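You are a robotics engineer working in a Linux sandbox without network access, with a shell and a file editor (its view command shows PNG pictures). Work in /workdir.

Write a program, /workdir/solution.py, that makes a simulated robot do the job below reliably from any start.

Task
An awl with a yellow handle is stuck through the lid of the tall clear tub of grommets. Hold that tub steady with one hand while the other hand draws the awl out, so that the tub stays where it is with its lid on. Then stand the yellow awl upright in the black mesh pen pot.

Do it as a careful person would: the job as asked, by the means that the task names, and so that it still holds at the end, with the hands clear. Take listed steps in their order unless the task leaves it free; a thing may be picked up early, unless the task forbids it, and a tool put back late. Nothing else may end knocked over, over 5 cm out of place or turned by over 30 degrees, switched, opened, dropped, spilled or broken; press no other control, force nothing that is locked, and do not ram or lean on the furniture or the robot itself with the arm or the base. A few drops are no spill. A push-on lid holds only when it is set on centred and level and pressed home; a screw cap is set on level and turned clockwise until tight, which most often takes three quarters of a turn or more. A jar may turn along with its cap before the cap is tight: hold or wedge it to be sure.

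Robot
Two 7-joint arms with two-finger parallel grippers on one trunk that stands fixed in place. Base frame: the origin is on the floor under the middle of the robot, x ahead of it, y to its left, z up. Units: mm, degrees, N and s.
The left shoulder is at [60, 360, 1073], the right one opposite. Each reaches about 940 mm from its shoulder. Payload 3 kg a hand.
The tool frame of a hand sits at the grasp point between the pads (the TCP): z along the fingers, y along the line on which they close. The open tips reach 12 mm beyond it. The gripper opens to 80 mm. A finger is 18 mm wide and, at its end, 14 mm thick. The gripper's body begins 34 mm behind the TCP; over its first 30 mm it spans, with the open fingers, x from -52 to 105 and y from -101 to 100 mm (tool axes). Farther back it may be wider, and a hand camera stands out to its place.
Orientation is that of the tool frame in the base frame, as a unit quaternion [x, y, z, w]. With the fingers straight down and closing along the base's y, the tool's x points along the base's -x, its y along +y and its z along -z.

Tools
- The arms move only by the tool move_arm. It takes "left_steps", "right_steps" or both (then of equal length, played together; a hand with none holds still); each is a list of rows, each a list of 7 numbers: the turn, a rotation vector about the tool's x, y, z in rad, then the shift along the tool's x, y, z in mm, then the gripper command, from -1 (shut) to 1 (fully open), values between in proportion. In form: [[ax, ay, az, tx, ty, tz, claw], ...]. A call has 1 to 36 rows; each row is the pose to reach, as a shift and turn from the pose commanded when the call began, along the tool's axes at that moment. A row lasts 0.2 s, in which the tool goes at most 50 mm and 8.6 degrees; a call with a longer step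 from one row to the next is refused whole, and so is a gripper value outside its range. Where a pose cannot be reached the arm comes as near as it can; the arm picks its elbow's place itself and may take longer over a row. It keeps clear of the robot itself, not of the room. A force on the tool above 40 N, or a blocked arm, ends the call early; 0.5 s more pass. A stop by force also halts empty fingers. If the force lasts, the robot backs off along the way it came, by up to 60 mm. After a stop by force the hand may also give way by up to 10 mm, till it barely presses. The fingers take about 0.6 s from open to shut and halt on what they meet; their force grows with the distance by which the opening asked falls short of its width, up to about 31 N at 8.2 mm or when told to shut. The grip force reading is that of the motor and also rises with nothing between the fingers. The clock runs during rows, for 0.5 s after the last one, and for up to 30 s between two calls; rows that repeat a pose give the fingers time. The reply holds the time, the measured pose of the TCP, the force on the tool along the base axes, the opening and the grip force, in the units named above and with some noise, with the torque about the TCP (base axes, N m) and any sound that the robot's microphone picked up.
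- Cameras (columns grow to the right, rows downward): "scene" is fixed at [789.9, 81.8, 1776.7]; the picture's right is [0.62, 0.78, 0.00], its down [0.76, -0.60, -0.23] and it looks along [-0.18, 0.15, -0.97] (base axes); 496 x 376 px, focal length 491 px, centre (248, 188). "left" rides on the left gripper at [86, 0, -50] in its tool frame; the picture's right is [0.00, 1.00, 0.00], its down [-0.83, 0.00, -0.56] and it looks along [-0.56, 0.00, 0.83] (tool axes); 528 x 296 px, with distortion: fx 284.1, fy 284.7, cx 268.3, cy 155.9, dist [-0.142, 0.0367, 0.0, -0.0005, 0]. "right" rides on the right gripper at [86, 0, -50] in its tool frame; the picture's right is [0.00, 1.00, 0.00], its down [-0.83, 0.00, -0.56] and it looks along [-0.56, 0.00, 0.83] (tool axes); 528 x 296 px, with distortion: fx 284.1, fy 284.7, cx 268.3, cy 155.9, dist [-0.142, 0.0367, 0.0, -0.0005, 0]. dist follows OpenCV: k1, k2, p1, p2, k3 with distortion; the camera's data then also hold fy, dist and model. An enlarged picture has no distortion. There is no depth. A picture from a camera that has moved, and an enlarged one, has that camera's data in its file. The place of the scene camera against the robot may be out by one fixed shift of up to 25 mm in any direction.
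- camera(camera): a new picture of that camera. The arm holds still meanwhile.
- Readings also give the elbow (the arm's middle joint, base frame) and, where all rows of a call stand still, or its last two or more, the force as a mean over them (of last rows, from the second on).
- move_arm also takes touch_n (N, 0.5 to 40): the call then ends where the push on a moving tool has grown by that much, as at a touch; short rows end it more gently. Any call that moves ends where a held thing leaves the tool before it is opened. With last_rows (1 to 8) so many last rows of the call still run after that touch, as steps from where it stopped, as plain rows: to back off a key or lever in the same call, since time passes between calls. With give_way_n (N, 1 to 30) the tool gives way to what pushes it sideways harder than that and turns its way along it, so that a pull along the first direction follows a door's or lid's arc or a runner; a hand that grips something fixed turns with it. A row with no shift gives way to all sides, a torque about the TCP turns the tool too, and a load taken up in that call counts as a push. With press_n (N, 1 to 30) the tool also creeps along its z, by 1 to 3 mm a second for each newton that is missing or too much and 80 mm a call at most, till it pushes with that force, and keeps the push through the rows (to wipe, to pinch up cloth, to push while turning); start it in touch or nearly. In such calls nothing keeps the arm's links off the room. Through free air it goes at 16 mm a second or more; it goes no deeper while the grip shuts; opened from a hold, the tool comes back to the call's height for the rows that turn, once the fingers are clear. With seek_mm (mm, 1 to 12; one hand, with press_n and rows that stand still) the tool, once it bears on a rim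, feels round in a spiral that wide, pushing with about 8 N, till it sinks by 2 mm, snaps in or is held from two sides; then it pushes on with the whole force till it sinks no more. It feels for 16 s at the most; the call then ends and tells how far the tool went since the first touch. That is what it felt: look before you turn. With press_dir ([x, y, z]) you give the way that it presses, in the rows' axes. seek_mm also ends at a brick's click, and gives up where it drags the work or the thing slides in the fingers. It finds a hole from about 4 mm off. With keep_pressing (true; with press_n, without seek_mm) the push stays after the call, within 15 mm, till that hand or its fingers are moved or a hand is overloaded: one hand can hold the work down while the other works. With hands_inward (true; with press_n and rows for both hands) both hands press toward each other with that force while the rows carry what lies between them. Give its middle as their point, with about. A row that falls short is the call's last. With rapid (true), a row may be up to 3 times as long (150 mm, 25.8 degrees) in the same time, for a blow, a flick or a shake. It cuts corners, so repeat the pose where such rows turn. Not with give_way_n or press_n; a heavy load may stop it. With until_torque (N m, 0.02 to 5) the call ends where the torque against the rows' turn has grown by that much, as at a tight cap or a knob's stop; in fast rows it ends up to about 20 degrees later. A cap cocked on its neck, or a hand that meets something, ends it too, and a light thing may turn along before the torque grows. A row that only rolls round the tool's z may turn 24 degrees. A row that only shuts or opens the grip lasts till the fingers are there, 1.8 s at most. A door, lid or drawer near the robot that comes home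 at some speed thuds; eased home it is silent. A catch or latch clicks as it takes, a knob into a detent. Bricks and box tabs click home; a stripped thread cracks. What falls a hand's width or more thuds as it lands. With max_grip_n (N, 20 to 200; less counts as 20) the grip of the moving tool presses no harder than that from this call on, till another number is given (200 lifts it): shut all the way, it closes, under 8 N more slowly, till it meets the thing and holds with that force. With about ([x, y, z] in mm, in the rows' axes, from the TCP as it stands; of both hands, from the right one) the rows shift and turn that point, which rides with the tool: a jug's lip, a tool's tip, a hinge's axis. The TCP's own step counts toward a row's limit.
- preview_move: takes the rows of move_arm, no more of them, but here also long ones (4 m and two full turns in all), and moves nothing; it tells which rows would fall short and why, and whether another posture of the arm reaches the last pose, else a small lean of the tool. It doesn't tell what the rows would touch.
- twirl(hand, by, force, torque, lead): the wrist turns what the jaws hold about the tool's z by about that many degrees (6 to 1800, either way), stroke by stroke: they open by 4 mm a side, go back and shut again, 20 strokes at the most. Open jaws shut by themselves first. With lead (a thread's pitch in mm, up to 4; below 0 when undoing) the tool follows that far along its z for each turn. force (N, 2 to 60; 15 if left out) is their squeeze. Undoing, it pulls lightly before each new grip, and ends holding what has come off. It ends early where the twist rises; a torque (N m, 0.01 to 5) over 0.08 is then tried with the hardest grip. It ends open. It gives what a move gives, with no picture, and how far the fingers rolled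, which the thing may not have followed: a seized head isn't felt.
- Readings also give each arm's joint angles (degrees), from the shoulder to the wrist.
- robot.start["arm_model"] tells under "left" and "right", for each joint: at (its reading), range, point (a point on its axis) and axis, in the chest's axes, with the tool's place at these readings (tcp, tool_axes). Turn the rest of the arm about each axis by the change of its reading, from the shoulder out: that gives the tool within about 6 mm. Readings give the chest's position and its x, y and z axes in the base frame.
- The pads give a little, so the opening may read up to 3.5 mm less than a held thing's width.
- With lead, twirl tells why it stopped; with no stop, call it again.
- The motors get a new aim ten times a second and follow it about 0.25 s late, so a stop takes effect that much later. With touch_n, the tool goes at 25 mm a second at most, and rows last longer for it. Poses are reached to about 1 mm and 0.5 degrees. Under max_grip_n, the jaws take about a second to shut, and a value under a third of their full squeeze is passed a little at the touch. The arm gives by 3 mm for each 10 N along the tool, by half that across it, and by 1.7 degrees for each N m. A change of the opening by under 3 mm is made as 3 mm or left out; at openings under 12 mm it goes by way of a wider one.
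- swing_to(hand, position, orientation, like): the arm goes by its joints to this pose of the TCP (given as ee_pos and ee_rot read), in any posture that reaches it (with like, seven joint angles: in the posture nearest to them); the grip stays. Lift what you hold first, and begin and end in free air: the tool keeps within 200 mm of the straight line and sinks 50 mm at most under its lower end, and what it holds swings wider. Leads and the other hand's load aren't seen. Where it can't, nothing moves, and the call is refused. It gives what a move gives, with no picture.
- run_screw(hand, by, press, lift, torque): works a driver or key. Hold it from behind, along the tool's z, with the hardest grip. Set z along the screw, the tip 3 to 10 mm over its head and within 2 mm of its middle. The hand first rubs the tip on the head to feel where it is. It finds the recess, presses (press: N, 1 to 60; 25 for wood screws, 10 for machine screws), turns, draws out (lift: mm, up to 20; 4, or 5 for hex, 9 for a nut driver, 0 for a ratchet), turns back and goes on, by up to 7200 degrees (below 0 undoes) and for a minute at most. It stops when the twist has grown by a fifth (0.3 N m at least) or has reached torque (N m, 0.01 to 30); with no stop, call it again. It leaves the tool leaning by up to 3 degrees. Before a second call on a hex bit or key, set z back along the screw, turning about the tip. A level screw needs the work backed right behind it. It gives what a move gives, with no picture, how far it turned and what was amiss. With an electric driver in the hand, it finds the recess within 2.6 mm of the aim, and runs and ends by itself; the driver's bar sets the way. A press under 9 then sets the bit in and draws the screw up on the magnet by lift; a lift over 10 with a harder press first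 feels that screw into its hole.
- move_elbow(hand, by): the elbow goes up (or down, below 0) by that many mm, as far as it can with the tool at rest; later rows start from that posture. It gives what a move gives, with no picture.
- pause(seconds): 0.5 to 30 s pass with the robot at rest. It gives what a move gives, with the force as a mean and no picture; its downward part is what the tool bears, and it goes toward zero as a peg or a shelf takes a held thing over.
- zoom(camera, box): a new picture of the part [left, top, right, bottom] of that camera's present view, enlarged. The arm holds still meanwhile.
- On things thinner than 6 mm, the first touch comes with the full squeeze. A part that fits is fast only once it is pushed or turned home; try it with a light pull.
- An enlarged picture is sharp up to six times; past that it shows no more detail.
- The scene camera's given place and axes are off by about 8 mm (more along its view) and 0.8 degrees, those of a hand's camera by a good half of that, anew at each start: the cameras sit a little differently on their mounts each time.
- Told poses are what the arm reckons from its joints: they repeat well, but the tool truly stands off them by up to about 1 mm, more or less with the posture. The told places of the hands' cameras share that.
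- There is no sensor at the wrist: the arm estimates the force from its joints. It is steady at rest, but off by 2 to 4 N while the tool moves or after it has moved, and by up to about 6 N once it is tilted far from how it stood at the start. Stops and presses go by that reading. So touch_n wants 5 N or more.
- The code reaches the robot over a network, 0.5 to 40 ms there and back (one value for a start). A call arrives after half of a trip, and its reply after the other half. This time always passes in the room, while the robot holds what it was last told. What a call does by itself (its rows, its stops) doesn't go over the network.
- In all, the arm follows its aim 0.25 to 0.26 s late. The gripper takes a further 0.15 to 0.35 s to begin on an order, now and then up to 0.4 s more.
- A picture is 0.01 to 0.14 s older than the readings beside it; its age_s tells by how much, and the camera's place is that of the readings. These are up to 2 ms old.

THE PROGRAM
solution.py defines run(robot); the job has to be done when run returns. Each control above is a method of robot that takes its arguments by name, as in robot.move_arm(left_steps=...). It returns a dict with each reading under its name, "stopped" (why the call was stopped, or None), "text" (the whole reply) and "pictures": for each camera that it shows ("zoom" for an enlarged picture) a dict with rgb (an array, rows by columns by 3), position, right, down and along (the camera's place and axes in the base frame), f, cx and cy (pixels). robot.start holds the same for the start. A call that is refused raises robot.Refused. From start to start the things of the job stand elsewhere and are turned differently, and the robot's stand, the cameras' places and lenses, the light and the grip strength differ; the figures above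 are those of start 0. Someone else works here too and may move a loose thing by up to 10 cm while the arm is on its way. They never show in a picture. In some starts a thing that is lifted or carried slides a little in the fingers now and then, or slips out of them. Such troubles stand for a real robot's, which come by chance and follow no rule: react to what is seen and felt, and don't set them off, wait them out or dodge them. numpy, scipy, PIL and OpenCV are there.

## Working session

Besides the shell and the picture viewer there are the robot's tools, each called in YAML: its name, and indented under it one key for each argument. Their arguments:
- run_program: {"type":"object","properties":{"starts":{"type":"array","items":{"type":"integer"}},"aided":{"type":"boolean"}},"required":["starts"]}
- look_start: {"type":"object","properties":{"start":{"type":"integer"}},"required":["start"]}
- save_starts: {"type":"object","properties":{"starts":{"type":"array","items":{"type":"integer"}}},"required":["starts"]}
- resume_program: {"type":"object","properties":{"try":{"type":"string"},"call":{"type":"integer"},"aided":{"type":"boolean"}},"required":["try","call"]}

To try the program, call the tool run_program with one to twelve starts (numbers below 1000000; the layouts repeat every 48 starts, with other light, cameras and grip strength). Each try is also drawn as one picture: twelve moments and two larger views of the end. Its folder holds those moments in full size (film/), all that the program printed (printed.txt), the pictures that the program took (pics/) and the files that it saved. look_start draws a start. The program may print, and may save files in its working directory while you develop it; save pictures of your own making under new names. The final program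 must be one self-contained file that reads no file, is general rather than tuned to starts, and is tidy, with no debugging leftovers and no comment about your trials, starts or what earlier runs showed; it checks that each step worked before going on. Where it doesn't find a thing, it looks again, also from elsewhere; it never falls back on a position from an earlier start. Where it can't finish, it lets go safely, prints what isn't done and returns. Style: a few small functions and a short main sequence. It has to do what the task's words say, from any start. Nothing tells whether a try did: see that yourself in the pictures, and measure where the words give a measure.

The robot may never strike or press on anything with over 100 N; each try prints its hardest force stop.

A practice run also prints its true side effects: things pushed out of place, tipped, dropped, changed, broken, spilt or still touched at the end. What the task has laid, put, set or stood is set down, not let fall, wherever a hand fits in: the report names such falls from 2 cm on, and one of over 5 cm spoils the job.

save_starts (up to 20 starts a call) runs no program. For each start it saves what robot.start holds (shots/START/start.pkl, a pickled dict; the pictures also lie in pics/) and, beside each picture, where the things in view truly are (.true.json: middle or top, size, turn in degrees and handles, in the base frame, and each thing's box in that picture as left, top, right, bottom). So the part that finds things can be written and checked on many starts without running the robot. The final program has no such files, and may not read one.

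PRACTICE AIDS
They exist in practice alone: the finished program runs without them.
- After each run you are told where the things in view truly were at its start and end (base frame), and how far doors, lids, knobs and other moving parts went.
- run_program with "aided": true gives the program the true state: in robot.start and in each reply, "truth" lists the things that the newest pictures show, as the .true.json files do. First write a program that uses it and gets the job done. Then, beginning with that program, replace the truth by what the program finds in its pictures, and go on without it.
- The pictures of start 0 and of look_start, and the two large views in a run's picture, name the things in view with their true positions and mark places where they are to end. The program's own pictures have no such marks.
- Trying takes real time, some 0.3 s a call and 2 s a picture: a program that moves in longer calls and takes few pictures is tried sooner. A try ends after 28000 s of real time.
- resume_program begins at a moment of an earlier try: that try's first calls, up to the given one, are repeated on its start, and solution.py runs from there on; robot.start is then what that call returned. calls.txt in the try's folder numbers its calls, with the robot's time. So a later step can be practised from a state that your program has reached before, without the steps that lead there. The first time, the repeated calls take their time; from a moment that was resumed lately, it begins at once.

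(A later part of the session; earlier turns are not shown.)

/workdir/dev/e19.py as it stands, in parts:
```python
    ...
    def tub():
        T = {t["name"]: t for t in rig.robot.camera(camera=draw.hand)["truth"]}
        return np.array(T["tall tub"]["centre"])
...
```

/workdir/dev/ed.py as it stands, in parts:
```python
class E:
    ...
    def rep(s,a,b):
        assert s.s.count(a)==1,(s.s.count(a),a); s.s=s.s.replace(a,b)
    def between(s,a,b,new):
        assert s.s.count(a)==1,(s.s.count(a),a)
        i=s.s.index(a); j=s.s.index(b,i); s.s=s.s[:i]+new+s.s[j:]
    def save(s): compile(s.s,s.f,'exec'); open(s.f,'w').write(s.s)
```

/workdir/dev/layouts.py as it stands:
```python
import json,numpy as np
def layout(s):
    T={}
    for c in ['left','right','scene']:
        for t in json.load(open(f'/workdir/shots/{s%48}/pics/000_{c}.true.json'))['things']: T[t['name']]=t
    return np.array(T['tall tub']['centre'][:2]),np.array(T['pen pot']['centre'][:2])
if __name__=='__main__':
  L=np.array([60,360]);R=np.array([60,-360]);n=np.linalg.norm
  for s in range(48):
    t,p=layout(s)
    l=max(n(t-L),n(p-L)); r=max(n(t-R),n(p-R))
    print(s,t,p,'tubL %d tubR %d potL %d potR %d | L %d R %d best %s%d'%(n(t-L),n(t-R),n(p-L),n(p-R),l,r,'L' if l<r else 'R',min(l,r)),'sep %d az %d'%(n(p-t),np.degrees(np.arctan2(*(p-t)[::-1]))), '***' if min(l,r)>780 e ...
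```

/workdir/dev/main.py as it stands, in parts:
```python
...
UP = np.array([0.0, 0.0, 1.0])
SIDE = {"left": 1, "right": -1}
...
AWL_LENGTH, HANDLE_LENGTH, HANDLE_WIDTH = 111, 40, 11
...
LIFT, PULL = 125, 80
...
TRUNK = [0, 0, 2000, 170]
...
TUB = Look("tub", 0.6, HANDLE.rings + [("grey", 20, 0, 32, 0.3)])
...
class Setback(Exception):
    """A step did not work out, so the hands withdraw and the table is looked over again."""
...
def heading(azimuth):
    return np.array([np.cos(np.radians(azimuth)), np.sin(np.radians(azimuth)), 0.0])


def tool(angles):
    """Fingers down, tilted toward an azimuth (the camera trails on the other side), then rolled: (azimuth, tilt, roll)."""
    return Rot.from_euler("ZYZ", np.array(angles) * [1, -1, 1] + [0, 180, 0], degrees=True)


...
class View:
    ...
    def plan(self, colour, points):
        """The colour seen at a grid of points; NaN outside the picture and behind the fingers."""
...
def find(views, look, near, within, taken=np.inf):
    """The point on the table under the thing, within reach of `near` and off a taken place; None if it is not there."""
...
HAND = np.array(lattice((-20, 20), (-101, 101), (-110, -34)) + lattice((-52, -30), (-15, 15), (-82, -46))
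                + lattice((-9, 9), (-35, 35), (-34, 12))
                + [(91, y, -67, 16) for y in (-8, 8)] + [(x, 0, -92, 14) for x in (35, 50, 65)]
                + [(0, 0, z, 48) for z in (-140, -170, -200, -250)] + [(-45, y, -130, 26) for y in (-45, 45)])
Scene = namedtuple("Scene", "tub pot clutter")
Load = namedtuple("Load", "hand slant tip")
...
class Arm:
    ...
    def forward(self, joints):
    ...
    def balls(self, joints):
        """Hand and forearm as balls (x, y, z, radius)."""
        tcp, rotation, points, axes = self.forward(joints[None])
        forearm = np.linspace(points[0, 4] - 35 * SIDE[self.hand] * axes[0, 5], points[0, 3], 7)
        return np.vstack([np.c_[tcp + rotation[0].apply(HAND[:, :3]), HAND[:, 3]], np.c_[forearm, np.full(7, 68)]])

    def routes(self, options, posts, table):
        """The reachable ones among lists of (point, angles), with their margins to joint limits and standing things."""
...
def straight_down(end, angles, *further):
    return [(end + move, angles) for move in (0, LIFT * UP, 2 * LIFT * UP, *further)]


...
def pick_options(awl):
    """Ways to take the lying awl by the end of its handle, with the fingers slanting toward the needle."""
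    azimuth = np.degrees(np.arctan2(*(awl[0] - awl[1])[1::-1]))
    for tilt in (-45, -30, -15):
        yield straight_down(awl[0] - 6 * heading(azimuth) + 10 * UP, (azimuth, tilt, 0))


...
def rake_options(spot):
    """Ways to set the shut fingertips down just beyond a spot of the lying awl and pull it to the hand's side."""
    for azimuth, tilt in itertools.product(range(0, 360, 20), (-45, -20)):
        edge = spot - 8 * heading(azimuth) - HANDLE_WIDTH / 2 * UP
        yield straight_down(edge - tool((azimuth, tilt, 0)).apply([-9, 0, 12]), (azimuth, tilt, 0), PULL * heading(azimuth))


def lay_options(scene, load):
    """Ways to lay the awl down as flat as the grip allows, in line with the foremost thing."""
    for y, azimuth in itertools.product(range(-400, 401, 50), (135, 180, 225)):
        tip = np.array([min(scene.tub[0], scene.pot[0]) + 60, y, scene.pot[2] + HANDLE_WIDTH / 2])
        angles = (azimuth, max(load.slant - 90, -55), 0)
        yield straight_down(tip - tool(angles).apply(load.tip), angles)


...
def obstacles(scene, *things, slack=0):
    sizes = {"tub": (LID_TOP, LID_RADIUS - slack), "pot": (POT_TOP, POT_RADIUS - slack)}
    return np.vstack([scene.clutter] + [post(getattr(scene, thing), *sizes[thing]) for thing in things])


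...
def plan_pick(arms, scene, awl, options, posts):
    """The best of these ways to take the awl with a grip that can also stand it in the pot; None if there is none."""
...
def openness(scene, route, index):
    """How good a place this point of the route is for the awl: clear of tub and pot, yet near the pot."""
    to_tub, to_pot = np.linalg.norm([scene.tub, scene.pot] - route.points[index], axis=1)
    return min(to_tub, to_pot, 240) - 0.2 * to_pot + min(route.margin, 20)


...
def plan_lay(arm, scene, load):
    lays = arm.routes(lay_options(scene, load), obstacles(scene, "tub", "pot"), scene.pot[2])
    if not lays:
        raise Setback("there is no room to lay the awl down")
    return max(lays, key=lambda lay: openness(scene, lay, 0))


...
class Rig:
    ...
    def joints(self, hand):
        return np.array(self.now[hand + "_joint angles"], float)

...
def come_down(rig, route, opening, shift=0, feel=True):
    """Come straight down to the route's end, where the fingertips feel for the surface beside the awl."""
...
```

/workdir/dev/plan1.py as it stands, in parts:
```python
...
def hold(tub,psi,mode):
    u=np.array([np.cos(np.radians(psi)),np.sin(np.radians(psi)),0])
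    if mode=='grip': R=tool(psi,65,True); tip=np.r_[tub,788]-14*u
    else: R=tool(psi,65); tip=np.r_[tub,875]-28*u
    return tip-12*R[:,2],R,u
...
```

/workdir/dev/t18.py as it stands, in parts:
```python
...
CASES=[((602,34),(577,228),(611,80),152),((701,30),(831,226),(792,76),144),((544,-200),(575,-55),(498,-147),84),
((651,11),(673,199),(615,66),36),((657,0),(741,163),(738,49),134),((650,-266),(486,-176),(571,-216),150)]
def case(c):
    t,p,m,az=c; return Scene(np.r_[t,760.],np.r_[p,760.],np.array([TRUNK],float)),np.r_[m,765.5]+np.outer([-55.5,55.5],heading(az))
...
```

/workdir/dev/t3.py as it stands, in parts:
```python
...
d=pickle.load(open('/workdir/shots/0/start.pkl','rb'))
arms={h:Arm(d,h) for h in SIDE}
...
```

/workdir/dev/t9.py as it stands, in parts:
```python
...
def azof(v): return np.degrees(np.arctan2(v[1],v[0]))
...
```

```bash
cd /workdir; cat dev/main.py | sed -n 420,900p
```

```text
def plan_lay(arm, scene, load):
    lays = arm.routes(lay_options(scene, load), obstacles(scene, "tub", "pot"), scene.pot[2])
    if not lays:
        raise Setback("there is no room to lay the awl down")
    return max(lays, key=lambda lay: openness(scene, lay, 0))


def plan_looks(arm, scene):
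    """Two roomy viewpoints on different sides of the pot."""
    options = [[(scene.pot + VIEW_HEIGHT * UP - 110 * heading(azimuth), (azimuth, 0, 0))] for azimuth in range(0, 360, 20)]
    pairs = itertools.combinations(arm.routes(options, obstacles(scene), scene.pot[2]), 2)
    return max(pairs, key=lambda p: min(np.linalg.norm(p[0].points - p[1].points), 200) + 3 * min(p[0].margin, p[1].margin, 30)
               - 0.2 * abs(np.vstack([p[0].joints, p[1].joints])[:, 4:]).max(), default=())


# ---------------------------------------------------------------- moving

class Rig:
    """The robot, with its last readings and what it has learnt and done so far."""

    def __init__(self, robot):
        self.robot, self.now = robot, robot.start
        self.arms = {hand: Arm(robot.start, hand) for hand in SIDE}
        self.mounts, self.table, self.first_views = {hand: np.zeros(6) for hand in SIDE}, TABLE_GUESS, None
        self.opening = {hand: 80 for hand in SIDE}
        self.reaches = []
        self.scene, self.load, self.drawn = None, None, False

    def position(self, hand):
        return np.array(self.now[hand + "_ee_pos"], float)

    def joints(self, hand):
        return np.array(self.now[hand + "_joint angles"], float)

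    def gap(self, hand):
        return self.now[hand + "_finger_gap"]

    def rows(self, hand, shifts, turns=None, **options):
        turns = np.zeros_like(shifts) if turns is None else turns.as_rotvec()
        rows = np.c_[turns, shifts, np.full(len(shifts), self.opening[hand] / 40 - 1)]
        self.now = self.robot.move_arm(**{hand + "_steps": rows.tolist()}, **options)
        return not self.now["stopped"]

    def into_tool(self, hand):
        return Rot.from_quat(self.now[hand + "_ee_rot"]).inv()

    def pressing(self, hand, force):
        return {"press_n": force, "press_dir": list(self.into_tool(hand).apply(-UP))}

    def slide(self, hand, target, step=30, **options):
        """Go straight to the target; False if something stopped the hand."""
        shift = self.into_tool(hand).apply(target - self.position(hand))
        count = int(min(np.linalg.norm(shift) / step + 1, 36))
        done = self.rows(hand, np.linspace(0 * shift, shift, count + 1)[1:], **options)
        if not done or np.linalg.norm(self.position(hand) - target) > 2: log("slide", hand, (self.position(hand) - target).round(1), self.now[hand + "_contact_force"], self.gap(hand), self.now["stopped"])  # DEBUG
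        return done

    def go(self, hand, target, step=30, **options):
        if not self.slide(hand, target, step, **options) or np.linalg.norm(self.position(hand) - target) > 5:
            raise Setback(f"the {hand} hand did not get through")

    def swing(self, hand, position, angles, joints):
        self.now = self.robot.swing_to(hand=hand, position=list(position), orientation=list(tool(angles).as_quat()), like=list(joints))
        if abs(joints - self.joints(hand)).max() > 15: print("swing", hand, np.round(joints), self.joints(hand), self.now["stopped"])  # DEBUG
        if self.now["stopped"]:
            raise Setback(f"the {hand} arm was stopped")

    def enter(self, route, index=-1):
        self.swing(route.hand, route.points[index], route.angles[index], route.joints[index])

    def carry(self, route, index=-1):
        """Bring the awl to this pose of the route gently and in a straight line."""
        hand, point, joints = route.hand, route.points[index], route.joints[index]
        count = 2 + int(max(np.linalg.norm(point - self.position(hand)) / 20, abs(joints - self.joints(hand)).sum() / 7))
        points = np.linspace(self.position(hand), point, count)
        turns = self.arms[hand].forward(np.linspace(self.joints(hand), joints, count))[1]
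        for part in (slice(first, first + 24) for first in range(1, count, 24)):
            self.rows(hand, self.into_tool(hand).apply(points[part] - self.position(hand)), self.into_tool(hand) * turns[part])
            self.check_load()
        log("carry", count, (self.position(hand) - point).round(1), round(np.degrees((self.into_tool(hand) * turns[-1]).magnitude()), 1), (self.joints(hand) - joints).round())  # DEBUG
        if np.linalg.norm(self.position(hand) - point) > 5 or (self.into_tool(hand) * turns[-1]).magnitude() > 0.03:
            self.enter(route, index)

    def jaws(self, hand, opening):
        self.opening[hand] = opening
        self.rows(hand, np.zeros((5, 3)))

    def touch(self, hand, target, what):
        """Feel the way to a surface that should lie a little short of the target."""
        if self.slide(hand, target, 1.5, touch_n=5):
            raise Setback(f"the {hand} hand did not meet {what}")

    def look(self, hand):
        return View(self.robot.camera(camera=hand)["pictures"][hand], hand, self.mounts[hand])

    def visit(self, hand, x, y, azimuth, tilt):
        position, angles = np.array([x, y * SIDE[hand], self.table + VIEW_HEIGHT]), (azimuth * SIDE[hand], tilt, 0)
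        joints, _ = self.arms[hand].inverse(position, tool([angles]), np.array([[15.0, 0, 0, 110, 0, 70, 0]]))
        self.swing(hand, position, angles, joints[0])

    def reach(self, hand, opening):
        """Note that the hand goes down among the things; the list returned takes the points of its way back."""
        self.reaches.append((hand, opening, []))
        return self.reaches[-1][2]

    def back_out(self):
        """The hand that went in last lets go of all but a carried awl and leaves the way it came."""
        hand, opening, way_back = self.reaches.pop()
        if not self.carries(hand):
            self.jaws(hand, opening)
        for point in reversed(way_back):
            self.slide(hand, point, 10)
        return hand

    def withdraw(self):
        hands = [self.back_out() for _ in list(self.reaches)]
        for hand in dict.fromkeys(hands[::-1] + list(SIDE)):
            if not self.carries(hand):
                self.visit(hand, *PARKING)

    def carries(self, hand):
        return self.load is not None and self.load.hand == hand and abs(self.gap(hand) - HANDLE_WIDTH) < 4

    def carrying(self):
        return any(map(self.carries, SIDE))

    def check_load(self):
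        if not self.carrying():
            raise Setback("the awl is not in the fingers")


# ---------------------------------------------------------------- the job

def trace(rig, hand, tag):  # DEBUG
    if "truth" in rig.robot.start:  # DEBUG
        T = {t["name"]: t for t in rig.robot.camera(camera=hand)["truth"]}  # DEBUG
        a = T.get("grommet awl")  # DEBUG
        log("trace", tag, "t", rig.now["t"], "gap", rig.gap(hand), "F", rig.now[hand + "_contact_force"], a and (rig.into_tool(hand).apply(a["centre"] - rig.position(hand)).round(1), a["centre"], a["tilt"]), [(np.int32(T[k]["centre"]).tolist(), int(T[k]["yaw"])) for k in ("tall tub", "tall tub lid") if k in T])  # DEBUG


def survey(rig, shift):
    """Look over the table with both hands, from viewpoints shifted forward by so much."""
    views = []
    for (x, *rest), hand in itertools.product(VIEWPOINTS, SIDE):
        rig.visit(hand, x + shift, *rest)
        views.append(rig.look(hand))
    if rig.first_views is None:
        rig.mounts, rig.table = calibrate(views)
        views = rig.first_views = [View(view.picture, view.hand, rig.mounts[view.hand]) for view in views]
    return views


def make_out(views, middle, tub):
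    pot, places = locate(views, POT, middle, 620, tub), grid(middle, 400, 900, 15)
    places = places[likeness(views, CLUTTER, places) > CLUTTER.least]
    places = places[(places[:, 0] > min(tub[0], pot[0])) & (cdist(places, [tub, pot]).min(1) > 130)]
    return Scene(tub, pot, np.vstack([TRUNK] + [post(place, 170, 20) for place in places]))


def tub_shift(rig, scene, hand):
    return locate([rig.look(hand)], HANDLE, scene.tub, 12) - scene.tub


def hold_tub(rig, scene, hold, draw):
    """Clasp the tub's edge and press it down, guided by the camera of the hand that waits above."""
    hand = hold.hand
    rig.jaws(hand, 50)
    rig.enter(draw)
    rig.enter(hold)
    way_back = rig.reach(hand, 50)
    for point, step in ((hold.points[2], 30), (hold.points[1], 8)):
        way_back.append(rig.position(hand))
        rig.go(hand, point + tub_shift(rig, scene, draw.hand), step, touch_n=10 if step < 10 else 40)
    end = hold.points[0] + tub_shift(rig, scene, draw.hand)
    trace(rig, draw.hand, "before hold")  # DEBUG
    way_back += [rig.position(hand), end + 12 * UP]
    rig.go(hand, end + 8 * UP, 5, touch_n=10)
    rig.touch(hand, end - 8 * UP, "the lid")
    for rig.opening[hand] in np.arange(50, 33, -3.2):
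        rig.rows(hand, np.zeros((7, 3)), keep_pressing=True, **rig.pressing(hand, 16))
        if rig.now[hand + "_gripper_force"] > 7.5:
            break
    log("hold", (rig.position(hand) - end).round(1), rig.now[hand + "_contact_force"], rig.gap(hand), rig.now[hand + "_gripper_force"])  # DEBUG
    if rig.now[hand + "_contact_force"][2] < 10 or abs(rig.position(hand) - end).max() > 6:
        raise Setback("the tub is not held")


def come_down(rig, route, opening, shift=0, feel=True):
    """Come straight down to the route's end, where the fingertips feel for the surface beside the awl."""
    hand, (end, above) = route.hand, route.points[:2] + shift
    rig.jaws(hand, opening)
    rig.enter(route, 1)
    rig.reach(hand, opening).append(above)
    rig.go(hand, above)
    rig.go(hand, end + 20 * feel * UP, 8, touch_n=10)
    if feel:
        rig.touch(hand, end - 10 * UP, "the surface beside the awl")


def take_awl(rig, route, awl):
    """Grip the awl and lift it straight up."""
    hand = route.hand
    rig.jaws(hand, 0)
    rig.load = load_of(route, rig.position(hand), awl)
    log("take", (rig.position(hand) - route.points[0]).round(1), rig.load.slant, rig.load.tip.round(1))  # DEBUG
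    trace(rig, hand, "pinched")  # DEBUG
    rig.check_load()
    rig.go(hand, rig.position(hand) + LIFT * UP, 8)
    rig.reaches.pop()
    trace(rig, hand, "lifted")  # DEBUG


def draw_awl(rig, scene):
    hold, draw = plan_draw(rig.arms, {hand: rig.joints(hand) for hand in SIDE}, scene)
    log("plan", hold.hand, hold.angles[0], int(hold.margin), draw.angles[0], int(draw.margin))  # DEBUG
    hold_tub(rig, scene, hold, draw)
    shift = tub_shift(rig, scene, draw.hand)
    trace(rig, draw.hand, "held")  # DEBUG
    rig.scene, rig.drawn = scene._replace(tub=scene.tub + shift), True
    come_down(rig, draw, 28, shift)
    take_awl(rig, draw, rig.scene.tub + AWL_IN_TUB)
    rig.withdraw()
    trace(rig, draw.hand, "let go")  # DEBUG


def pick_up_awl(rig, scene, awl):
    """Take the awl up from the table; where it lies too badly for that, pull it into the open first."""
    pick = plan_pick(rig.arms, scene, awl, list(pick_options(awl)), obstacles(scene, "tub", "pot"))
    route = pick or plan_rake(rig.arms, scene, awl)
    log("pick" if pick else "rake", route.hand, route.points[0].round(), route.angles[0], int(route.margin))  # DEBUG
    rig.enter(route, 2)
    come_down(rig, route, 28 if pick else 0)
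    if pick:
        take_awl(rig, route, awl)
    else:
        pull = route.points[3] - route.points[0]
        rig.reaches[-1][2][0] += pull
        rig.slide(route.hand, rig.position(route.hand) + pull, 5, **rig.pressing(route.hand, 5))


def take_from_pot(rig, scene, azimuth):
    """Take out the awl, which has slid down in the pot, so that it can be stood up anew."""
    awl = leaning(scene.pot, azimuth, SLUMP, POT_RADIUS - 4)
    route = plan_pick(rig.arms, scene, awl, list(slumped_options(scene.pot, azimuth)), obstacles(scene, "tub"))
    if route is None:
        raise Setback("no hand gets at the awl that has slid down in the pot")
    log("slumped", route.hand, route.points[0].round(), route.angles[0], int(route.margin))  # DEBUG
    rig.enter(route, 2)
    come_down(rig, route, 19, feel=False)
    take_awl(rig, route, awl)


def lay_awl(rig, scene):
    """Lay the awl down in the open, where it can be taken up with a better grip."""
    lay = plan_lay(rig.arms[rig.load.hand], scene, rig.load)
    hand, (end, near, above) = lay.hand, lay.points
    log("lay", end.round(), lay.angles[0], int(lay.margin))  # DEBUG
    rig.carry(lay)
    rig.reach(hand, 28).append(above)
    rig.go(hand, end + 40 * UP, 15)
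    rig.slide(hand, end - 10 * UP, 2.5, touch_n=7)
    trace(rig, hand, "laid")  # DEBUG
    rig.load = None
    rig.back_out()


def come_over_pot(rig, scene):
    """Bring the awl over the pot, following the pot if it stands elsewhere by now; the route and its correction."""
    hand = rig.load.hand
    for _ in range(3):
        rig.check_load()
        route = stand_route(rig.arms[hand], rig.joints(hand), scene, rig.load)
        if route is None:
            raise BadGrip("this grip does not bring the awl into the pot")
        log("stand", route.angles[0], int(route.margin))  # DEBUG
        rig.carry(route)
        view = rig.look(hand)
        pot = locate([view], POT, scene.pot, 130, scene.tub)
        if np.linalg.norm(pot - scene.pot) < 10:
            trace(rig, hand, "lookout")  # DEBUG
            rig.carry(route, 1)
            return route, locate([view, rig.look(hand)], POT, pot, 12) - scene.pot
        scene = scene._replace(pot=pot)
    raise Setback("the pot does not stay in one place")


def stand_awl(rig, scene):
    """Lower the awl until its tip bears on the pot's floor, and let it lean against the rim."""
    route, shift = come_over_pot(rig, scene)
    hand, (end, entry) = route.hand, route.points[:2] + shift
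    trace(rig, hand, "entry")  # DEBUG
    way_back = rig.reach(hand, 20)
    way_back.append(entry)
    rig.go(hand, entry)
    if not rig.slide(hand, end + 15 * UP, 8, touch_n=8) or rig.slide(hand, end - 8 * UP, 1.5, touch_n=5):
        rig.check_load()
        raise BadGrip("the awl did not come down on the floor of the pot")
    log("down", (rig.position(hand) - end).round(1))  # DEBUG
    trace(rig, hand, "down")  # DEBUG
    rig.check_load()
    rig.load = None
    rig.jaws(hand, 16)
    way_back.append(rig.position(hand) + 40 * UP)
    rig.back_out()
    trace(rig, hand, "stood")  # DEBUG


def look_into_pot(rig):
    """Look from two sides whether the awl is upright in the pot, and where it leans; None if it is not seen in there."""
    hand, views = "left" if rig.scene.pot[1] > 0 else "right", []
    for viewpoint in plan_looks(rig.arms[hand], rig.scene):
        rig.enter(viewpoint)
        views.append(rig.look(hand))
    rig.withdraw()
    pot = find(views, POT, rig.scene.pot, 130, rig.scene.tub) if views else None
    if pot is None:
        return None
    rig.scene = rig.scene._replace(pot=locate(views, POT, pot, 12))
    return find_in_pot(views, rig.first_views, rig.scene.pot)


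def fetch_awl(rig, shift):
    """Look over the table and take the awl from where it is."""
    views, middle = survey(rig, shift), np.array([600.0, 0, rig.table])
    tub = find(views, TUB, rig.scene.tub, 120, rig.scene.pot) if rig.drawn else locate(views, TUB, middle, 620)
    rig.scene = make_out(views, middle, rig.scene.tub if tub is None else tub)
    rig.withdraw()
    if tub is not None:
        draw_awl(rig, rig.scene)
    elif not rig.carrying():
        pick_up_awl(rig, rig.scene, find_fallen(views, rig.first_views, middle))


def work_round(rig, number):
    """Do what is still to be done; True once the awl is seen to stand in the pot."""
    if number:
        rig.withdraw()
    in_pot = look_into_pot(rig) if rig.drawn and not rig.carrying() else None
    if in_pot is None:
        fetch_awl(rig, 30 * (number % 3))
    elif in_pot[0]:
        return True
    else:
        take_from_pot(rig, rig.scene, in_pot[1])
    if rig.carrying():
        try:
            stand_awl(rig, rig.scene)
        except BadGrip as setback:
            print(f"Changing the grip, because {setback}.")
            put_away(rig)
    return False


def put_away(rig):
    """Take both hands back and lay down an awl that is still in the fingers."""
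    rig.withdraw()
    if rig.carrying():
        lay_awl(rig, rig.scene)
        rig.withdraw()


def run(robot):
    rig = Rig(robot)
    for number in range(ROUNDS):
        try:
            if work_round(rig, number):
                print("Done: the awl stands in the pen pot.")
                return
        except (Setback, robot.Refused) as setback:
            print(f"Looking again, because {setback}.")
            log("SETBACK", rig.now["t"], setback, rig.now["stopped"])  # DEBUG
    with contextlib.suppress(Setback, robot.Refused):
        put_away(rig)
    print("Not done: the awl is not seen to stand in the pen pot." if rig.drawn else "Not done: the awl is not drawn out.")
```

```bash
cd /workdir; cat dev/t18.py; echo ------; cat dev/t9.py; echo -----; cat dev/ed.py; echo ----; cat dev/e16.py; echo ---; cat dev/lg.sh dev/sum.sh dev/rec.sh
```

```text
import sys,time; sys.path.insert(0,'/workdir/dev')
from t3 import *
CASES=[((602,34),(577,228),(611,80),152),((701,30),(831,226),(792,76),144),((544,-200),(575,-55),(498,-147),84),
((651,11),(673,199),(615,66),36),((657,0),(741,163),(738,49),134),((650,-266),(486,-176),(571,-216),150)]
def case(c):
    t,p,m,az=c; return Scene(np.r_[t,760.],np.r_[p,760.],np.array([TRUNK],float)),np.r_[m,765.5]+np.outer([-55.5,55.5],heading(az))
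if __name__=='__main__':
  for c in CASES:
    sc,awl=case(c); posts=obstacles(sc,'tub','pot',slack=5); print(c)
    for dist in (0,15,35,60,85,108):
        spot=awl[0]+dist/111*(awl[1]-awl[0])-5.5*UP; opts=[]
        for az,tilt in itertools.product(range(0,360,15),(-50,-35,-20,0,20)):
            tcp=spot-tool((az,tilt,0)).apply([9*np.sign(tilt),0,12]); opts.append([(tcp+h*UP,(az,tilt,0)) for h in (0,125,200)])
        rs=[r for a in arms.values() for r in a.routes(opts,posts,760)]
        print('  ',dist,len(rs),sorted({(r.hand[0],int(r.angles[0,0]),int(r.angles[0,1]),int(r.margin)) for r in rs},key=lambda k:-k[3])[:5])
------
import sys,time,pickle; sys.path.insert(0,'/workdir/dev')
from t3 import *
rng=np.random.default_rng(int(sys.argv[1]))
from collections import Counter
C=Counter(); T=[]
def azof(v): return np.degrees(np.arctan2(v[1],v[0]))
for n in range(int(sys.argv[2])):
    s=rng.integers(48); tub,pot=layout(s); sc=Scene(np.r_[tub,760],np.r_[pot,760],np.array([TRUNK],float))
    while True:
        mid=tub+rng.choice([0,0.5,1])*(pot-tub)+rng.normal(0,90,2); az=rng.uniform(0,360)
        end=np.r_[mid,765.5]-55*heading(az); pts=end[:2]+np.outer(np.arange(0,111,5),heading(az)[:2])
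        if mid[0]<880 and mid[0]>min(tub[0],pot[0])-150 and cdist(pts,[tub,pot]).min()>45: break
    k=[]; awl=end+np.outer([0,111],heading(az)); t=time.time(); H=[]
    try:
        for i in range(6):
            H.append((awl[0,:2].round().astype(int).tolist(),round(azof(awl[1]-awl[0]))))
            p=plan_pick(arms,sc,awl,list(pick_options(awl)),obstacles(sc,'tub','pot'))
            if p: k.append('pick'); break
            r=plan_rake(arms,sc,awl); pull=heading(r.angles[0,0]); u=(awl[1]-awl[0])/111
            spot=r.points[0]+tool(r.angles[0]).apply([-9,0,12])+8*pull; d=(spot-awl[0])@u; k.append('r'); H.append((round(d),int(r.angles[0,0])))
            for j in range(16):
                u=(awl[1]-awl[0])/111; v=np.cross(UP,u); c=awl[0]+30*u; a,b=4*pull@u,4*pull@v; e=d-30
                vy=b/(1+e*e/500); w=vy*e/500; c=c+a*u+vy*v; u=heading(azof(u)+np.degrees(w)); awl=np.array([c-30*u,c+81*u])
    except Setback as e: k.append('X')
    if k[-1]!='pick' or len(k)>4: print(s,tub,pot,H,k[-1])
    C[''.join(k)]+=1; T.append(time.time()-t)
print(C,np.mean(T),max(T))
-----
class E:
    def __init__(s,f='/workdir/dev/main.py'): s.f=f; s.s=open(f).read()
    def rep(s,a,b):
        assert s.s.count(a)==1,(s.s.count(a),a); s.s=s.s.replace(a,b)
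    def between(s,a,b,new):
        assert s.s.count(a)==1,(s.s.count(a),a)
        i=s.s.index(a); j=s.s.index(b,i); s.s=s.s[:i]+new+s.s[j:]
    def save(s): compile(s.s,s.f,'exec'); open(s.f,'w').write(s.s)
----


_stand, _count = come_over_pot, [0]
def come_over_pot(rig, scene):
    """Practice only: let go of the awl once on the way, to get fallen awls to recover."""
    _count[0] += 1
    if _count[0] == 1:
        rng = np.random.default_rng(int(abs(scene.pot[0] * 1000)))
        hand = rig.load.hand
        rig.slide(hand, rig.position(hand) + rng.uniform(0.25, 0.75) * (scene.pot - scene.tub), 20)
        rig.jaws(hand, 28)
    return _stand(rig, scene)
---
#!/bin/bash
# usage: lg.sh run start
sed 's/array//g; s/\.0\b//g; s/the force on the tool changed by as much as was asked.*/touch/; s/; the commanded pose.*//; s/  */ /g; s/\[ /[/g' /workdir/runs/$1_start$2/log.txt | cut -c1-175
#!/bin/bash
# usage: sum.sh run
for d in /workdir/runs/$1_start*; do s=${d##*start}; echo -n "$s: "; /workdir/dev/lg.sh $1 $s | grep "^plan\|^hold\|before hold\|let go\|^down\|stood\|^in pot" | sed 's/trace \(before hold\|let go\) t.*\[(\[/\1 ([/; s/trace stood.*\], \([0-9]*\)).*\[(.*/stood \1/; s/trace stood.*\], \([0-9]*\)) \[\]/stood \1/; s/\(in pot ([0-9]*\).*/\1)/' | tr '\n' ';' | cut -c1-330; echo; done
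#!/bin/bash
# usage: rec.sh run  -> one line of recovery events per start
for d in /workdir/runs/$1_start*; do s=${d##*start}; echo -n "$s: "; /workdir/dev/lg.sh $1 $s | grep "^fallen\|^pick\|^rake\|^slumped\|^lay\|^SETBACK\|stood\|left the tool" | grep -v "^SETBACK.*left the tool" | sed 's/^fallen.*\] \([0-9]*\) \([0-9.]*\) [0-9.]* middle \[\([-0-9]*\)\. \([-0-9]*\).*/@\3,\4\/\1/; s/^\(pick\|rake\|slumped\|lay\) \(.\)[a-z]* \[.*\] \[\([-0-9]*\)\. \([-0-9]*\).*\] \(.*\)/\1-\2(\3,\4)/; s/.*left the tool.*/LOST/; s/^SETBACK [0-9.]* \(the .\{0,28\}\).*/!\1/; s/trace stood.*\], \([0-9]*\)) \[.*/stood\1/' | uniq | tr '\n' ' ' | cut -c1-${2:-420}; echo; done
```

```bash
cd /workdir; cat dev/t3.py; ls runs | tail -5; ls runs/038 | head -20; ls dev
```

```text
import sys,time,pickle; sys.path.insert(0,'/workdir/dev')
from main import *
from layouts import layout
d=pickle.load(open('/workdir/shots/0/start.pkl','rb'))
arms={h:Arm(d,h) for h in SIDE}
x,y,a,t=PARKING
parked={h:arms[h].inverse(np.array([x,y*SIDE[h],1130.]),tool([(a*SIDE[h],t,0)]),np.array([[15.0, 0, 0, 110, 0, 70, 0]]))[0][0] for h in SIDE}
def show(s,tub,pot):
    sc=Scene(np.r_[tub,760],np.r_[pot,760],np.array([TRUNK],float)); t=time.time()
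    try:
        h,dr=plan_draw(arms,parked,sc); st=stand_route(arms[dr.hand],dr.joints[1],sc,load_of(dr,dr.points[0],sc.tub+AWL_IN_TUB))
        print(s,tub,pot,h.hand,h.angles[0,[0,2]],'m%d'%h.margin,'| draw',dr.angles[0,:2],'m%d'%dr.margin,'gap %d'%gap_between(h.balls[0],dr.balls[0]),'| stand',st.angles[0,:2],'m%d'%st.margin,'t%.1f'%(time.time()-t),flush=True)
    except Setback as e: print(s,e)
if __name__=='__main__':
  for s in (map(int,sys.argv[1:]) if sys.argv[1:] else range(48)): show(s,*layout(s))
038_start64
038_start66
038_start68
038_start70
038_start71
cam.py
data.py
data2.py
e1.py
e10.py
e11.py
e12.py
e13.py
e14.py
e15.py
e16.py
e17.py
e18.py
e19.py
e2.py
e3.py
e4.py
e5.py
e6.py
e7.py
e8.py
e9.py
ed.py
kin.py
layouts.py
lg.sh
lib.py
main.py
main_chord.py
main_v2.py
main_v3.py
main_v4.py
main_v5.py
mos.py
ortho.py
plan1.py
rec.sh
sum.sh
t1.py
t10.py
t11.py
t12.py
t13.py
t14.py
t15.py
t16.py
t17.py
t18.py
t2.py
t3.py
t4.py
t5.py
t6.py
t7.py
t8.py
t9.py
vis.pyls: cannot access 'runs/038': No such file or directory
```

```bash
cd /workdir; cp dev/main.py dev/main_v6.py; cat > /tmp/p.py <<'EOF'
import sys; sys.path.insert(0,'/workdir/dev')
from ed import E
e=E()
e.rep("find(views, TUB, rig.scene.tub, 120, rig.scene.pot) if rig.drawn","find(views, TUB, rig.scene.tub, 20) if rig.drawn")
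e.rep("""    rig.scene, rig.drawn = scene._replace(tub=scene.tub + shift), True
    come_down(rig, draw, 28, shift)
""","""    come_down(rig, draw, 28, shift)
    rig.scene, rig.drawn = scene._replace(tub=scene.tub + shift), True
""")
e.between('''    def balls(self, joints):''','''    def routes(''','''    def balls(self, joints):
        """Hand and forearm as balls (x, y, z, radius)."""
        tcp, rotation, points, axes = self.forward(joints)
        forearms = np.linspace(points[:, 4] - 35 * SIDE[self.hand] * axes[:, 5], points[:, 3], 7, axis=1)
        return [np.vstack([hand_balls(*pose), np.c_[forearm, np.full(7, 68)]]) for *pose, forearm in zip(tcp, rotation, forearms)]

''')
e.rep('''        wrists, options = zip(*itertools.product((0, 130, -130), options))
''','''        options = [poses for poses in options if all(gap_to_posts(hand_balls(p, tool(a)), posts) > 5 for p, a in poses)]
        if not options:
            return []
        wrists, options = zip(*itertools.product((0, 130, -130), options))
''')
e.rep("balls = [self.balls(posture) for posture in joints]","balls = self.balls(joints)")
e.rep("way_in = [arm.balls(joints) for joints in np.linspace(parked, hold.joints[-1], 6)]","way_in = arm.balls(np.linspace(parked, hold.joints[-1], 6))")
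e.rep('''def gap_to_posts(''','''def hand_balls(position, rotation):
    return np.c_[position + rotation.apply(HAND[:, :3]), HAND[:, 3]]


def gap_to_posts(''')
e.between('def rake_options(','def lay_options(','''def rake_options(spot, goal):
    """Ways to set the shut fingertips down just behind a spot of the lying awl and to sweep it to the goal."""
    way = (goal - spot) / np.linalg.norm(goal - spot)
    for azimuth, tilt in itertools.product(range(0, 360, 15), (-50, -35, -20, 20)):
        edge = spot - (8 + 14 * abs(way @ heading(azimuth + 90))) * way - HANDLE_WIDTH / 2 * UP
        yield straight_down(edge - tool((azimuth, tilt, 0)).apply([9 * np.sign(tilt), 0, 12]), (azimuth, tilt, 0), goal - spot)


''')
e.between('def openness(','def plan_lay(','''def openness(scene, place):
    """How good a place this is for the awl: clear of tub and pot, yet near the pot."""
    to_tub, to_pot = np.linalg.norm([scene.tub, scene.pot] - place, axis=1)
    return min(to_tub, to_pot, 240) - 0.2 * to_pot


def plan_rake(arms, scene, awl):
    """How to sweep the awl into the open, by its handle rather than its needle, and not toward the table's edge."""
    posts, foremost = obstacles(scene, "tub", "pot", slack=5), min(scene.tub[0], scene.pot[0]) - 50
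    sweeps, plans = [], []
    for distance, azimuth, length in itertools.product((10, 30, 60, 85, 105), range(0, 360, 20), (80, 40)):
        spot = awl[0] + distance / AWL_LENGTH * (awl[1] - awl[0])
        goal = spot + length * heading(azimuth)
        if goal[0] > min(foremost, spot[0]):
            sweeps.append((openness(scene, goal) - 1.5 * distance, spot, goal))
    for merit, spot, goal in sorted(sweeps, key=lambda sweep: -sweep[0]):
        if any(score > merit + 15 for score, _ in plans):
            break
        for arm in arms.values():
            plans += [(merit + min(rake.margin, 20), rake) for rake in arm.routes(rake_options(spot, goal), posts, scene.pot[2])]
    if not plans:
        raise Setback("the awl lies where no hand gets at it")
    return max(plans, key=lambda plan: plan[0])[1]


''')
e.rep("key=lambda lay: openness(scene, lay, 0))","key=lambda lay: openness(scene, lay.points[0]) + min(lay.margin, 20))")
e.rep("LIFT, PULL = 125, 80","LIFT = 125")
e.rep("for move in (0, LIFT * UP, 2 * LIFT * UP, *further)","for move in (0, LIFT * UP, (LIFT + 85) * UP, *further)")
e.save()
EOF
python3 /tmp/p.py
cat > dev/t19.py <<'EOF'
import sys,time; sys.path.insert(0,'/workdir/dev')
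from t18 import *
for c in CASES:
    sc,awl=case(c); t=time.time()
    try:
        r=plan_rake(arms,sc,awl); u=(awl[1]-awl[0])/111; d=r.points[3]-r.points[0]
        edge=r.points[0]+tool(r.angles[0]).apply([9*np.sign(r.angles[0,1]),0,12])
        print(c,r.hand,r.angles[0],'m',int(r.margin),'edge along/across',round((edge-awl[0])@u),round((edge-awl[0])@np.cross(UP,u)),'pull along/across',round(d@u),round(d@np.cross(UP,u)),'t',round(time.time()-t,1))
    except Setback as e: print(c,e,round(time.time()-t,1))
EOF
cd /tmp; python3 /workdir/dev/t19.py; python3 /workdir/dev/t3.py 0 1 2
```

```text
((602, 34), (577, 228), (611, 80), 152) the awl lies where no hand gets at it 3.8
((701, 30), (831, 226), (792, 76), 144) left [270.  20.   0.] m 6 edge along/across 86 1 pull along/across 80 -6 t 19.3
((544, -200), (575, -55), (498, -147), 84) left [165. -50.   0.] m 6 edge along/across 40 9 pull along/across 37 -16 t 0.8
((651, 11), (673, 199), (615, 66), 36) left [180. -50.   0.] m 19 edge along/across -6 -15 pull along/across 58 56 t 0.1
((657, 0), (741, 163), (738, 49), 134) left [240.  20.   0.] m 6 edge along/across 37 16 pull along/across -16 -37 t 4.9
((650, -266), (486, -176), (571, -216), 150) the awl lies where no hand gets at it 3.6
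0 [650.  28.] [829. 380.] right [ 95. 135.] m79 | draw [270.   0.] m80 gap 9 | stand [330.  11.] m81 t6.5
1 [ 694. -200.] [570.  78.] left [-95. -45.] m66 | draw [75.  0.] m80 gap 9 | stand [120. -11.] m68 t8.6
2 [ 650. -386.] [ 481. -137.] left [ -75. -135.] m24 | draw [90.  0.] m67 gap 6 | stand [120.  11.] m23 t4.7
```

```bash
cd /workdir; python3 - <<'EOF'
s=open('dev/t9.py').read()
a=s.index("            r=plan_rake("); b=s.index("    except Setback")
s=s[:a]+'''            r=plan_rake(arms,sc,awl); pull=r.points[3]-r.points[0]; L=np.linalg.norm(pull); pull/=L; u=(awl[1]-awl[0])/111
            spot=r.points[0]+tool(r.angles[0]).apply([9*np.sign(r.angles[0,1]),0,12])+(8+14*abs(pull@heading(r.angles[0,0]+90)))*pull; d=(spot-awl[0])@u; k.append('r'); H.append((round(d),round(azof(pull)),round(L)))
            for j in range(int((L-12)/4)):
                u=(awl[1]-awl[0])/111; v=np.cross(UP,u); c=awl[0]+30*u; a,b=4*pull@u,4*pull@v; e=d-30
                vy=b/(1+e*e/500); w=vy*e/500; c=c+a*u+vy*v; u=heading(azof(u)+np.degrees(w)); awl=np.array([c-30*u,c+81*u])
'''+s[b:]
open('dev/t9.py','w').write(s)
EOF
cd /tmp; (timeout 560 python3 /workdir/dev/t9.py 1 50 > /tmp/o1.txt 2>&1 &) ; timeout 560 python3 /workdir/dev/t9.py 2 50 > /tmp/o2.txt 2>&1; sleep 5; cut -c1-300 /tmp/o1.txt /tmp/o2.txt
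```

```text
1 [ 694. -200.] [570.  78.] [([727, -148], -39), (85, 60, 40), ([724, -155], -18)] X
30 [650. -55.] [588. 412.] [([662, -138], 159), (10, -80, 80), ([668, -207], 115), (10, -80, 80), ([678, -274], 103), (10, -160, 80), ([608, -292], 43), (10, 180, 40), ([578, -289], 23), (10, 160, 40), ([551, -277], 4)] pick
46 [ 650. -103.] [728. 411.] [([667, -227], -74), (10, -80, 80), ([676, -296], -56), (10, -20, 80), ([747, -318], -125), (10, 20, 80), ([810, -300], -152), (10, 40, 80), ([859, -258], -143), (10, 60, 80), ([890, -197], -125), (10, 80, 80)] r
2 [ 650. -386.] [ 481. -137.] [([591, -390], 104), (30, 160, 80), ([531, -368], 104), (10, 180, 80), ([452, -362], 31), (10, -120, 40), ([441, -385], 43), (10, 100, 40), ([434, -352], 10), (10, -100, 40), ([432, -384], 39), (10, 100, 40)] r
5 [600. -35.] [451.  42.] [([521, 19], -65)] X
46 [ 650. -103.] [728. 411.] [([718, -216], -4), (10, -40, 80), ([773, -266], 65), (10, 20, 80), ([845, -241], 139), (10, 60, 80), ([879, -170], -149), (10, 60, 80), ([910, -109], -126), (10, 100, 40), ([902, -80], -105), (30, 100, 80)] r
Counter({'pick': 28, 'rpick': 13, 'rrpick': 3, 'rrrrrr': 3, 'rX': 1, 'rrrrrpick': 1, 'X': 1}) 2.8653301191329956 47.27249503135681
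```

```bash
cd /workdir; cat /tmp/o1.txt | tail -3 | cut -c1-300; cat > dev/t20.py <<'EOF'
import sys,time; sys.path.insert(0,'/workdir/dev')
from t3 import *
for s in range(int(sys.argv[1]),48,2):
    tub,pot=layout(s); sc=Scene(np.r_[tub,760],np.r_[pot,760],np.array([TRUNK],float)); out=[]
    for hand in SIDE:
        for slant in (45,75):
            load=Load(hand,slant,105*np.array([np.sin(np.radians(slant)),0,np.cos(np.radians(slant))]))
            try: lay=plan_lay(arms[hand],sc,load)
            except Setback: out.append('nolay'); continue
            tip=lay.points[0]+tool(lay.angles[0]).apply(load.tip); d=lay.points[0]-tip; d[2]=0; d/=np.linalg.norm(d)
            awl=np.array([tip+111*d,tip])
            p=plan_pick(arms,sc,awl,list(pick_options(awl)),obstacles(sc,'tub','pot'))
            out.append((hand[0],slant,awl.mean(0)[:2].round().astype(int).tolist(),p and p.hand[0]))
    if any(o=='nolay' or o[3] is None for o in out): print(s,tub,pot,out,flush=True)
EOF
cd /tmp; (timeout 560 python3 /workdir/dev/t20.py 0 > /tmp/o1.txt 2>&1 &) ; timeout 560 python3 /workdir/dev/t20.py 1 > /tmp/o2.txt 2>&1; sleep 15; cut -c1-300 /tmp/o1.txt /tmp/o2.txt
```

```text
34 [650. -40.] [568. 152.] [([495, 114], -129), (10, -80, 80), ([509, 34], 152), (10, -80, 40), ([511, 4], 129), (10, -80, 40), ([514, -25], 115), (10, 80, 40), ([522, 5], 140), (10, 40, 40), ([545, 28], 172), (10, -100, 40)] r
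3 [ 497. -100.] [652. 155.] [([768, 119], 135), (10, -80, 80), ([775, 50], 108), (10, -40, 80), ([828, 11], 132), (10, 20, 40), ([853, 23], 158), (10, 60, 80), ([885, 92], -141), (10, 80, 80), ([891, 158], -110), (10, 80, 40)] r
5 [600. -35.] [451.  42.] [([291, 65], -9), (10, 80, 80), ([310, 136], -73), (10, 80, 80), ([324, 199], -94), (10, 80, 80), ([336, 262], -99), (10, 20, 80), ([403, 279], -145)] pick
18 [650.  10.] [673. 199.] [([725, 13], -91), (60, 0, 80), ([738, -20], -26), (10, 20, 80), ([809, 7], -100), (10, 60, 80), ([846, 65], -116), (10, 40, 80), ([898, 104], -134), (10, 60, 40), ([911, 129], -128), (10, 80, 40)] r
38 [ 700. -128.] [693. 159.] [([861, 94], 172), (10, -60, 40), ([874, 66], 149), (10, -80, 40), ([876, 36], 127), (10, 40, 40), ([897, 56], 156), (10, -100, 40), ([888, 24], 125), (10, 60, 40), ([903, 49], 155), (30, -100, 40)] r
0 [650.  28.] [829. 380.] [([835, 279], -167), (10, -100, 80), ([817, 201], 116), (10, -60, 80), ([852, 142], 119), (10, -20, 40), ([876, 136], 136), (10, 0, 40), ([906, 139], 156), (10, 20, 40), ([929, 150], 174), (10, 180, 40)] r
30 [650. -55.] [588. 412.] [([662, -178], 126), (10, -80, 80), ([670, -243], 106), (10, -40, 80), ([726, -284], 133), (10, 20, 80), ([789, -254], -177), (10, 40, 80), ([836, -208], -149), (10, 60, 80), ([867, -147], -126), (10, 60, 80)] r
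Counter({'pick': 18, 'rpick': 14, 'rrpick': 8, 'rrrrrr': 6, 'rrrpick': 3, 'rrrrpick': 1}) 4.86483259677887 135.07207465171814
5 [600. -35.] [451.  42.] [('l', 45, [456, -50], 'l'), ('l', 75, [456, -200], 'l'), 'nolay', ('r', 75, [472, 311], 'r')]
13 [700.  27.] [831. 226.] [('l', 45, [721, 389], 'l'), ('l', 75, [721, 389], 'l'), ('r', 45, [721, -189], None), ('r', 75, [721, -261], 'l')]
43 [ 498. -150.] [384. 325.] ['nolay', ('l', 75, [405, 61], 'l'), 'nolay', ('r', 75, [405, 161], None)]
```

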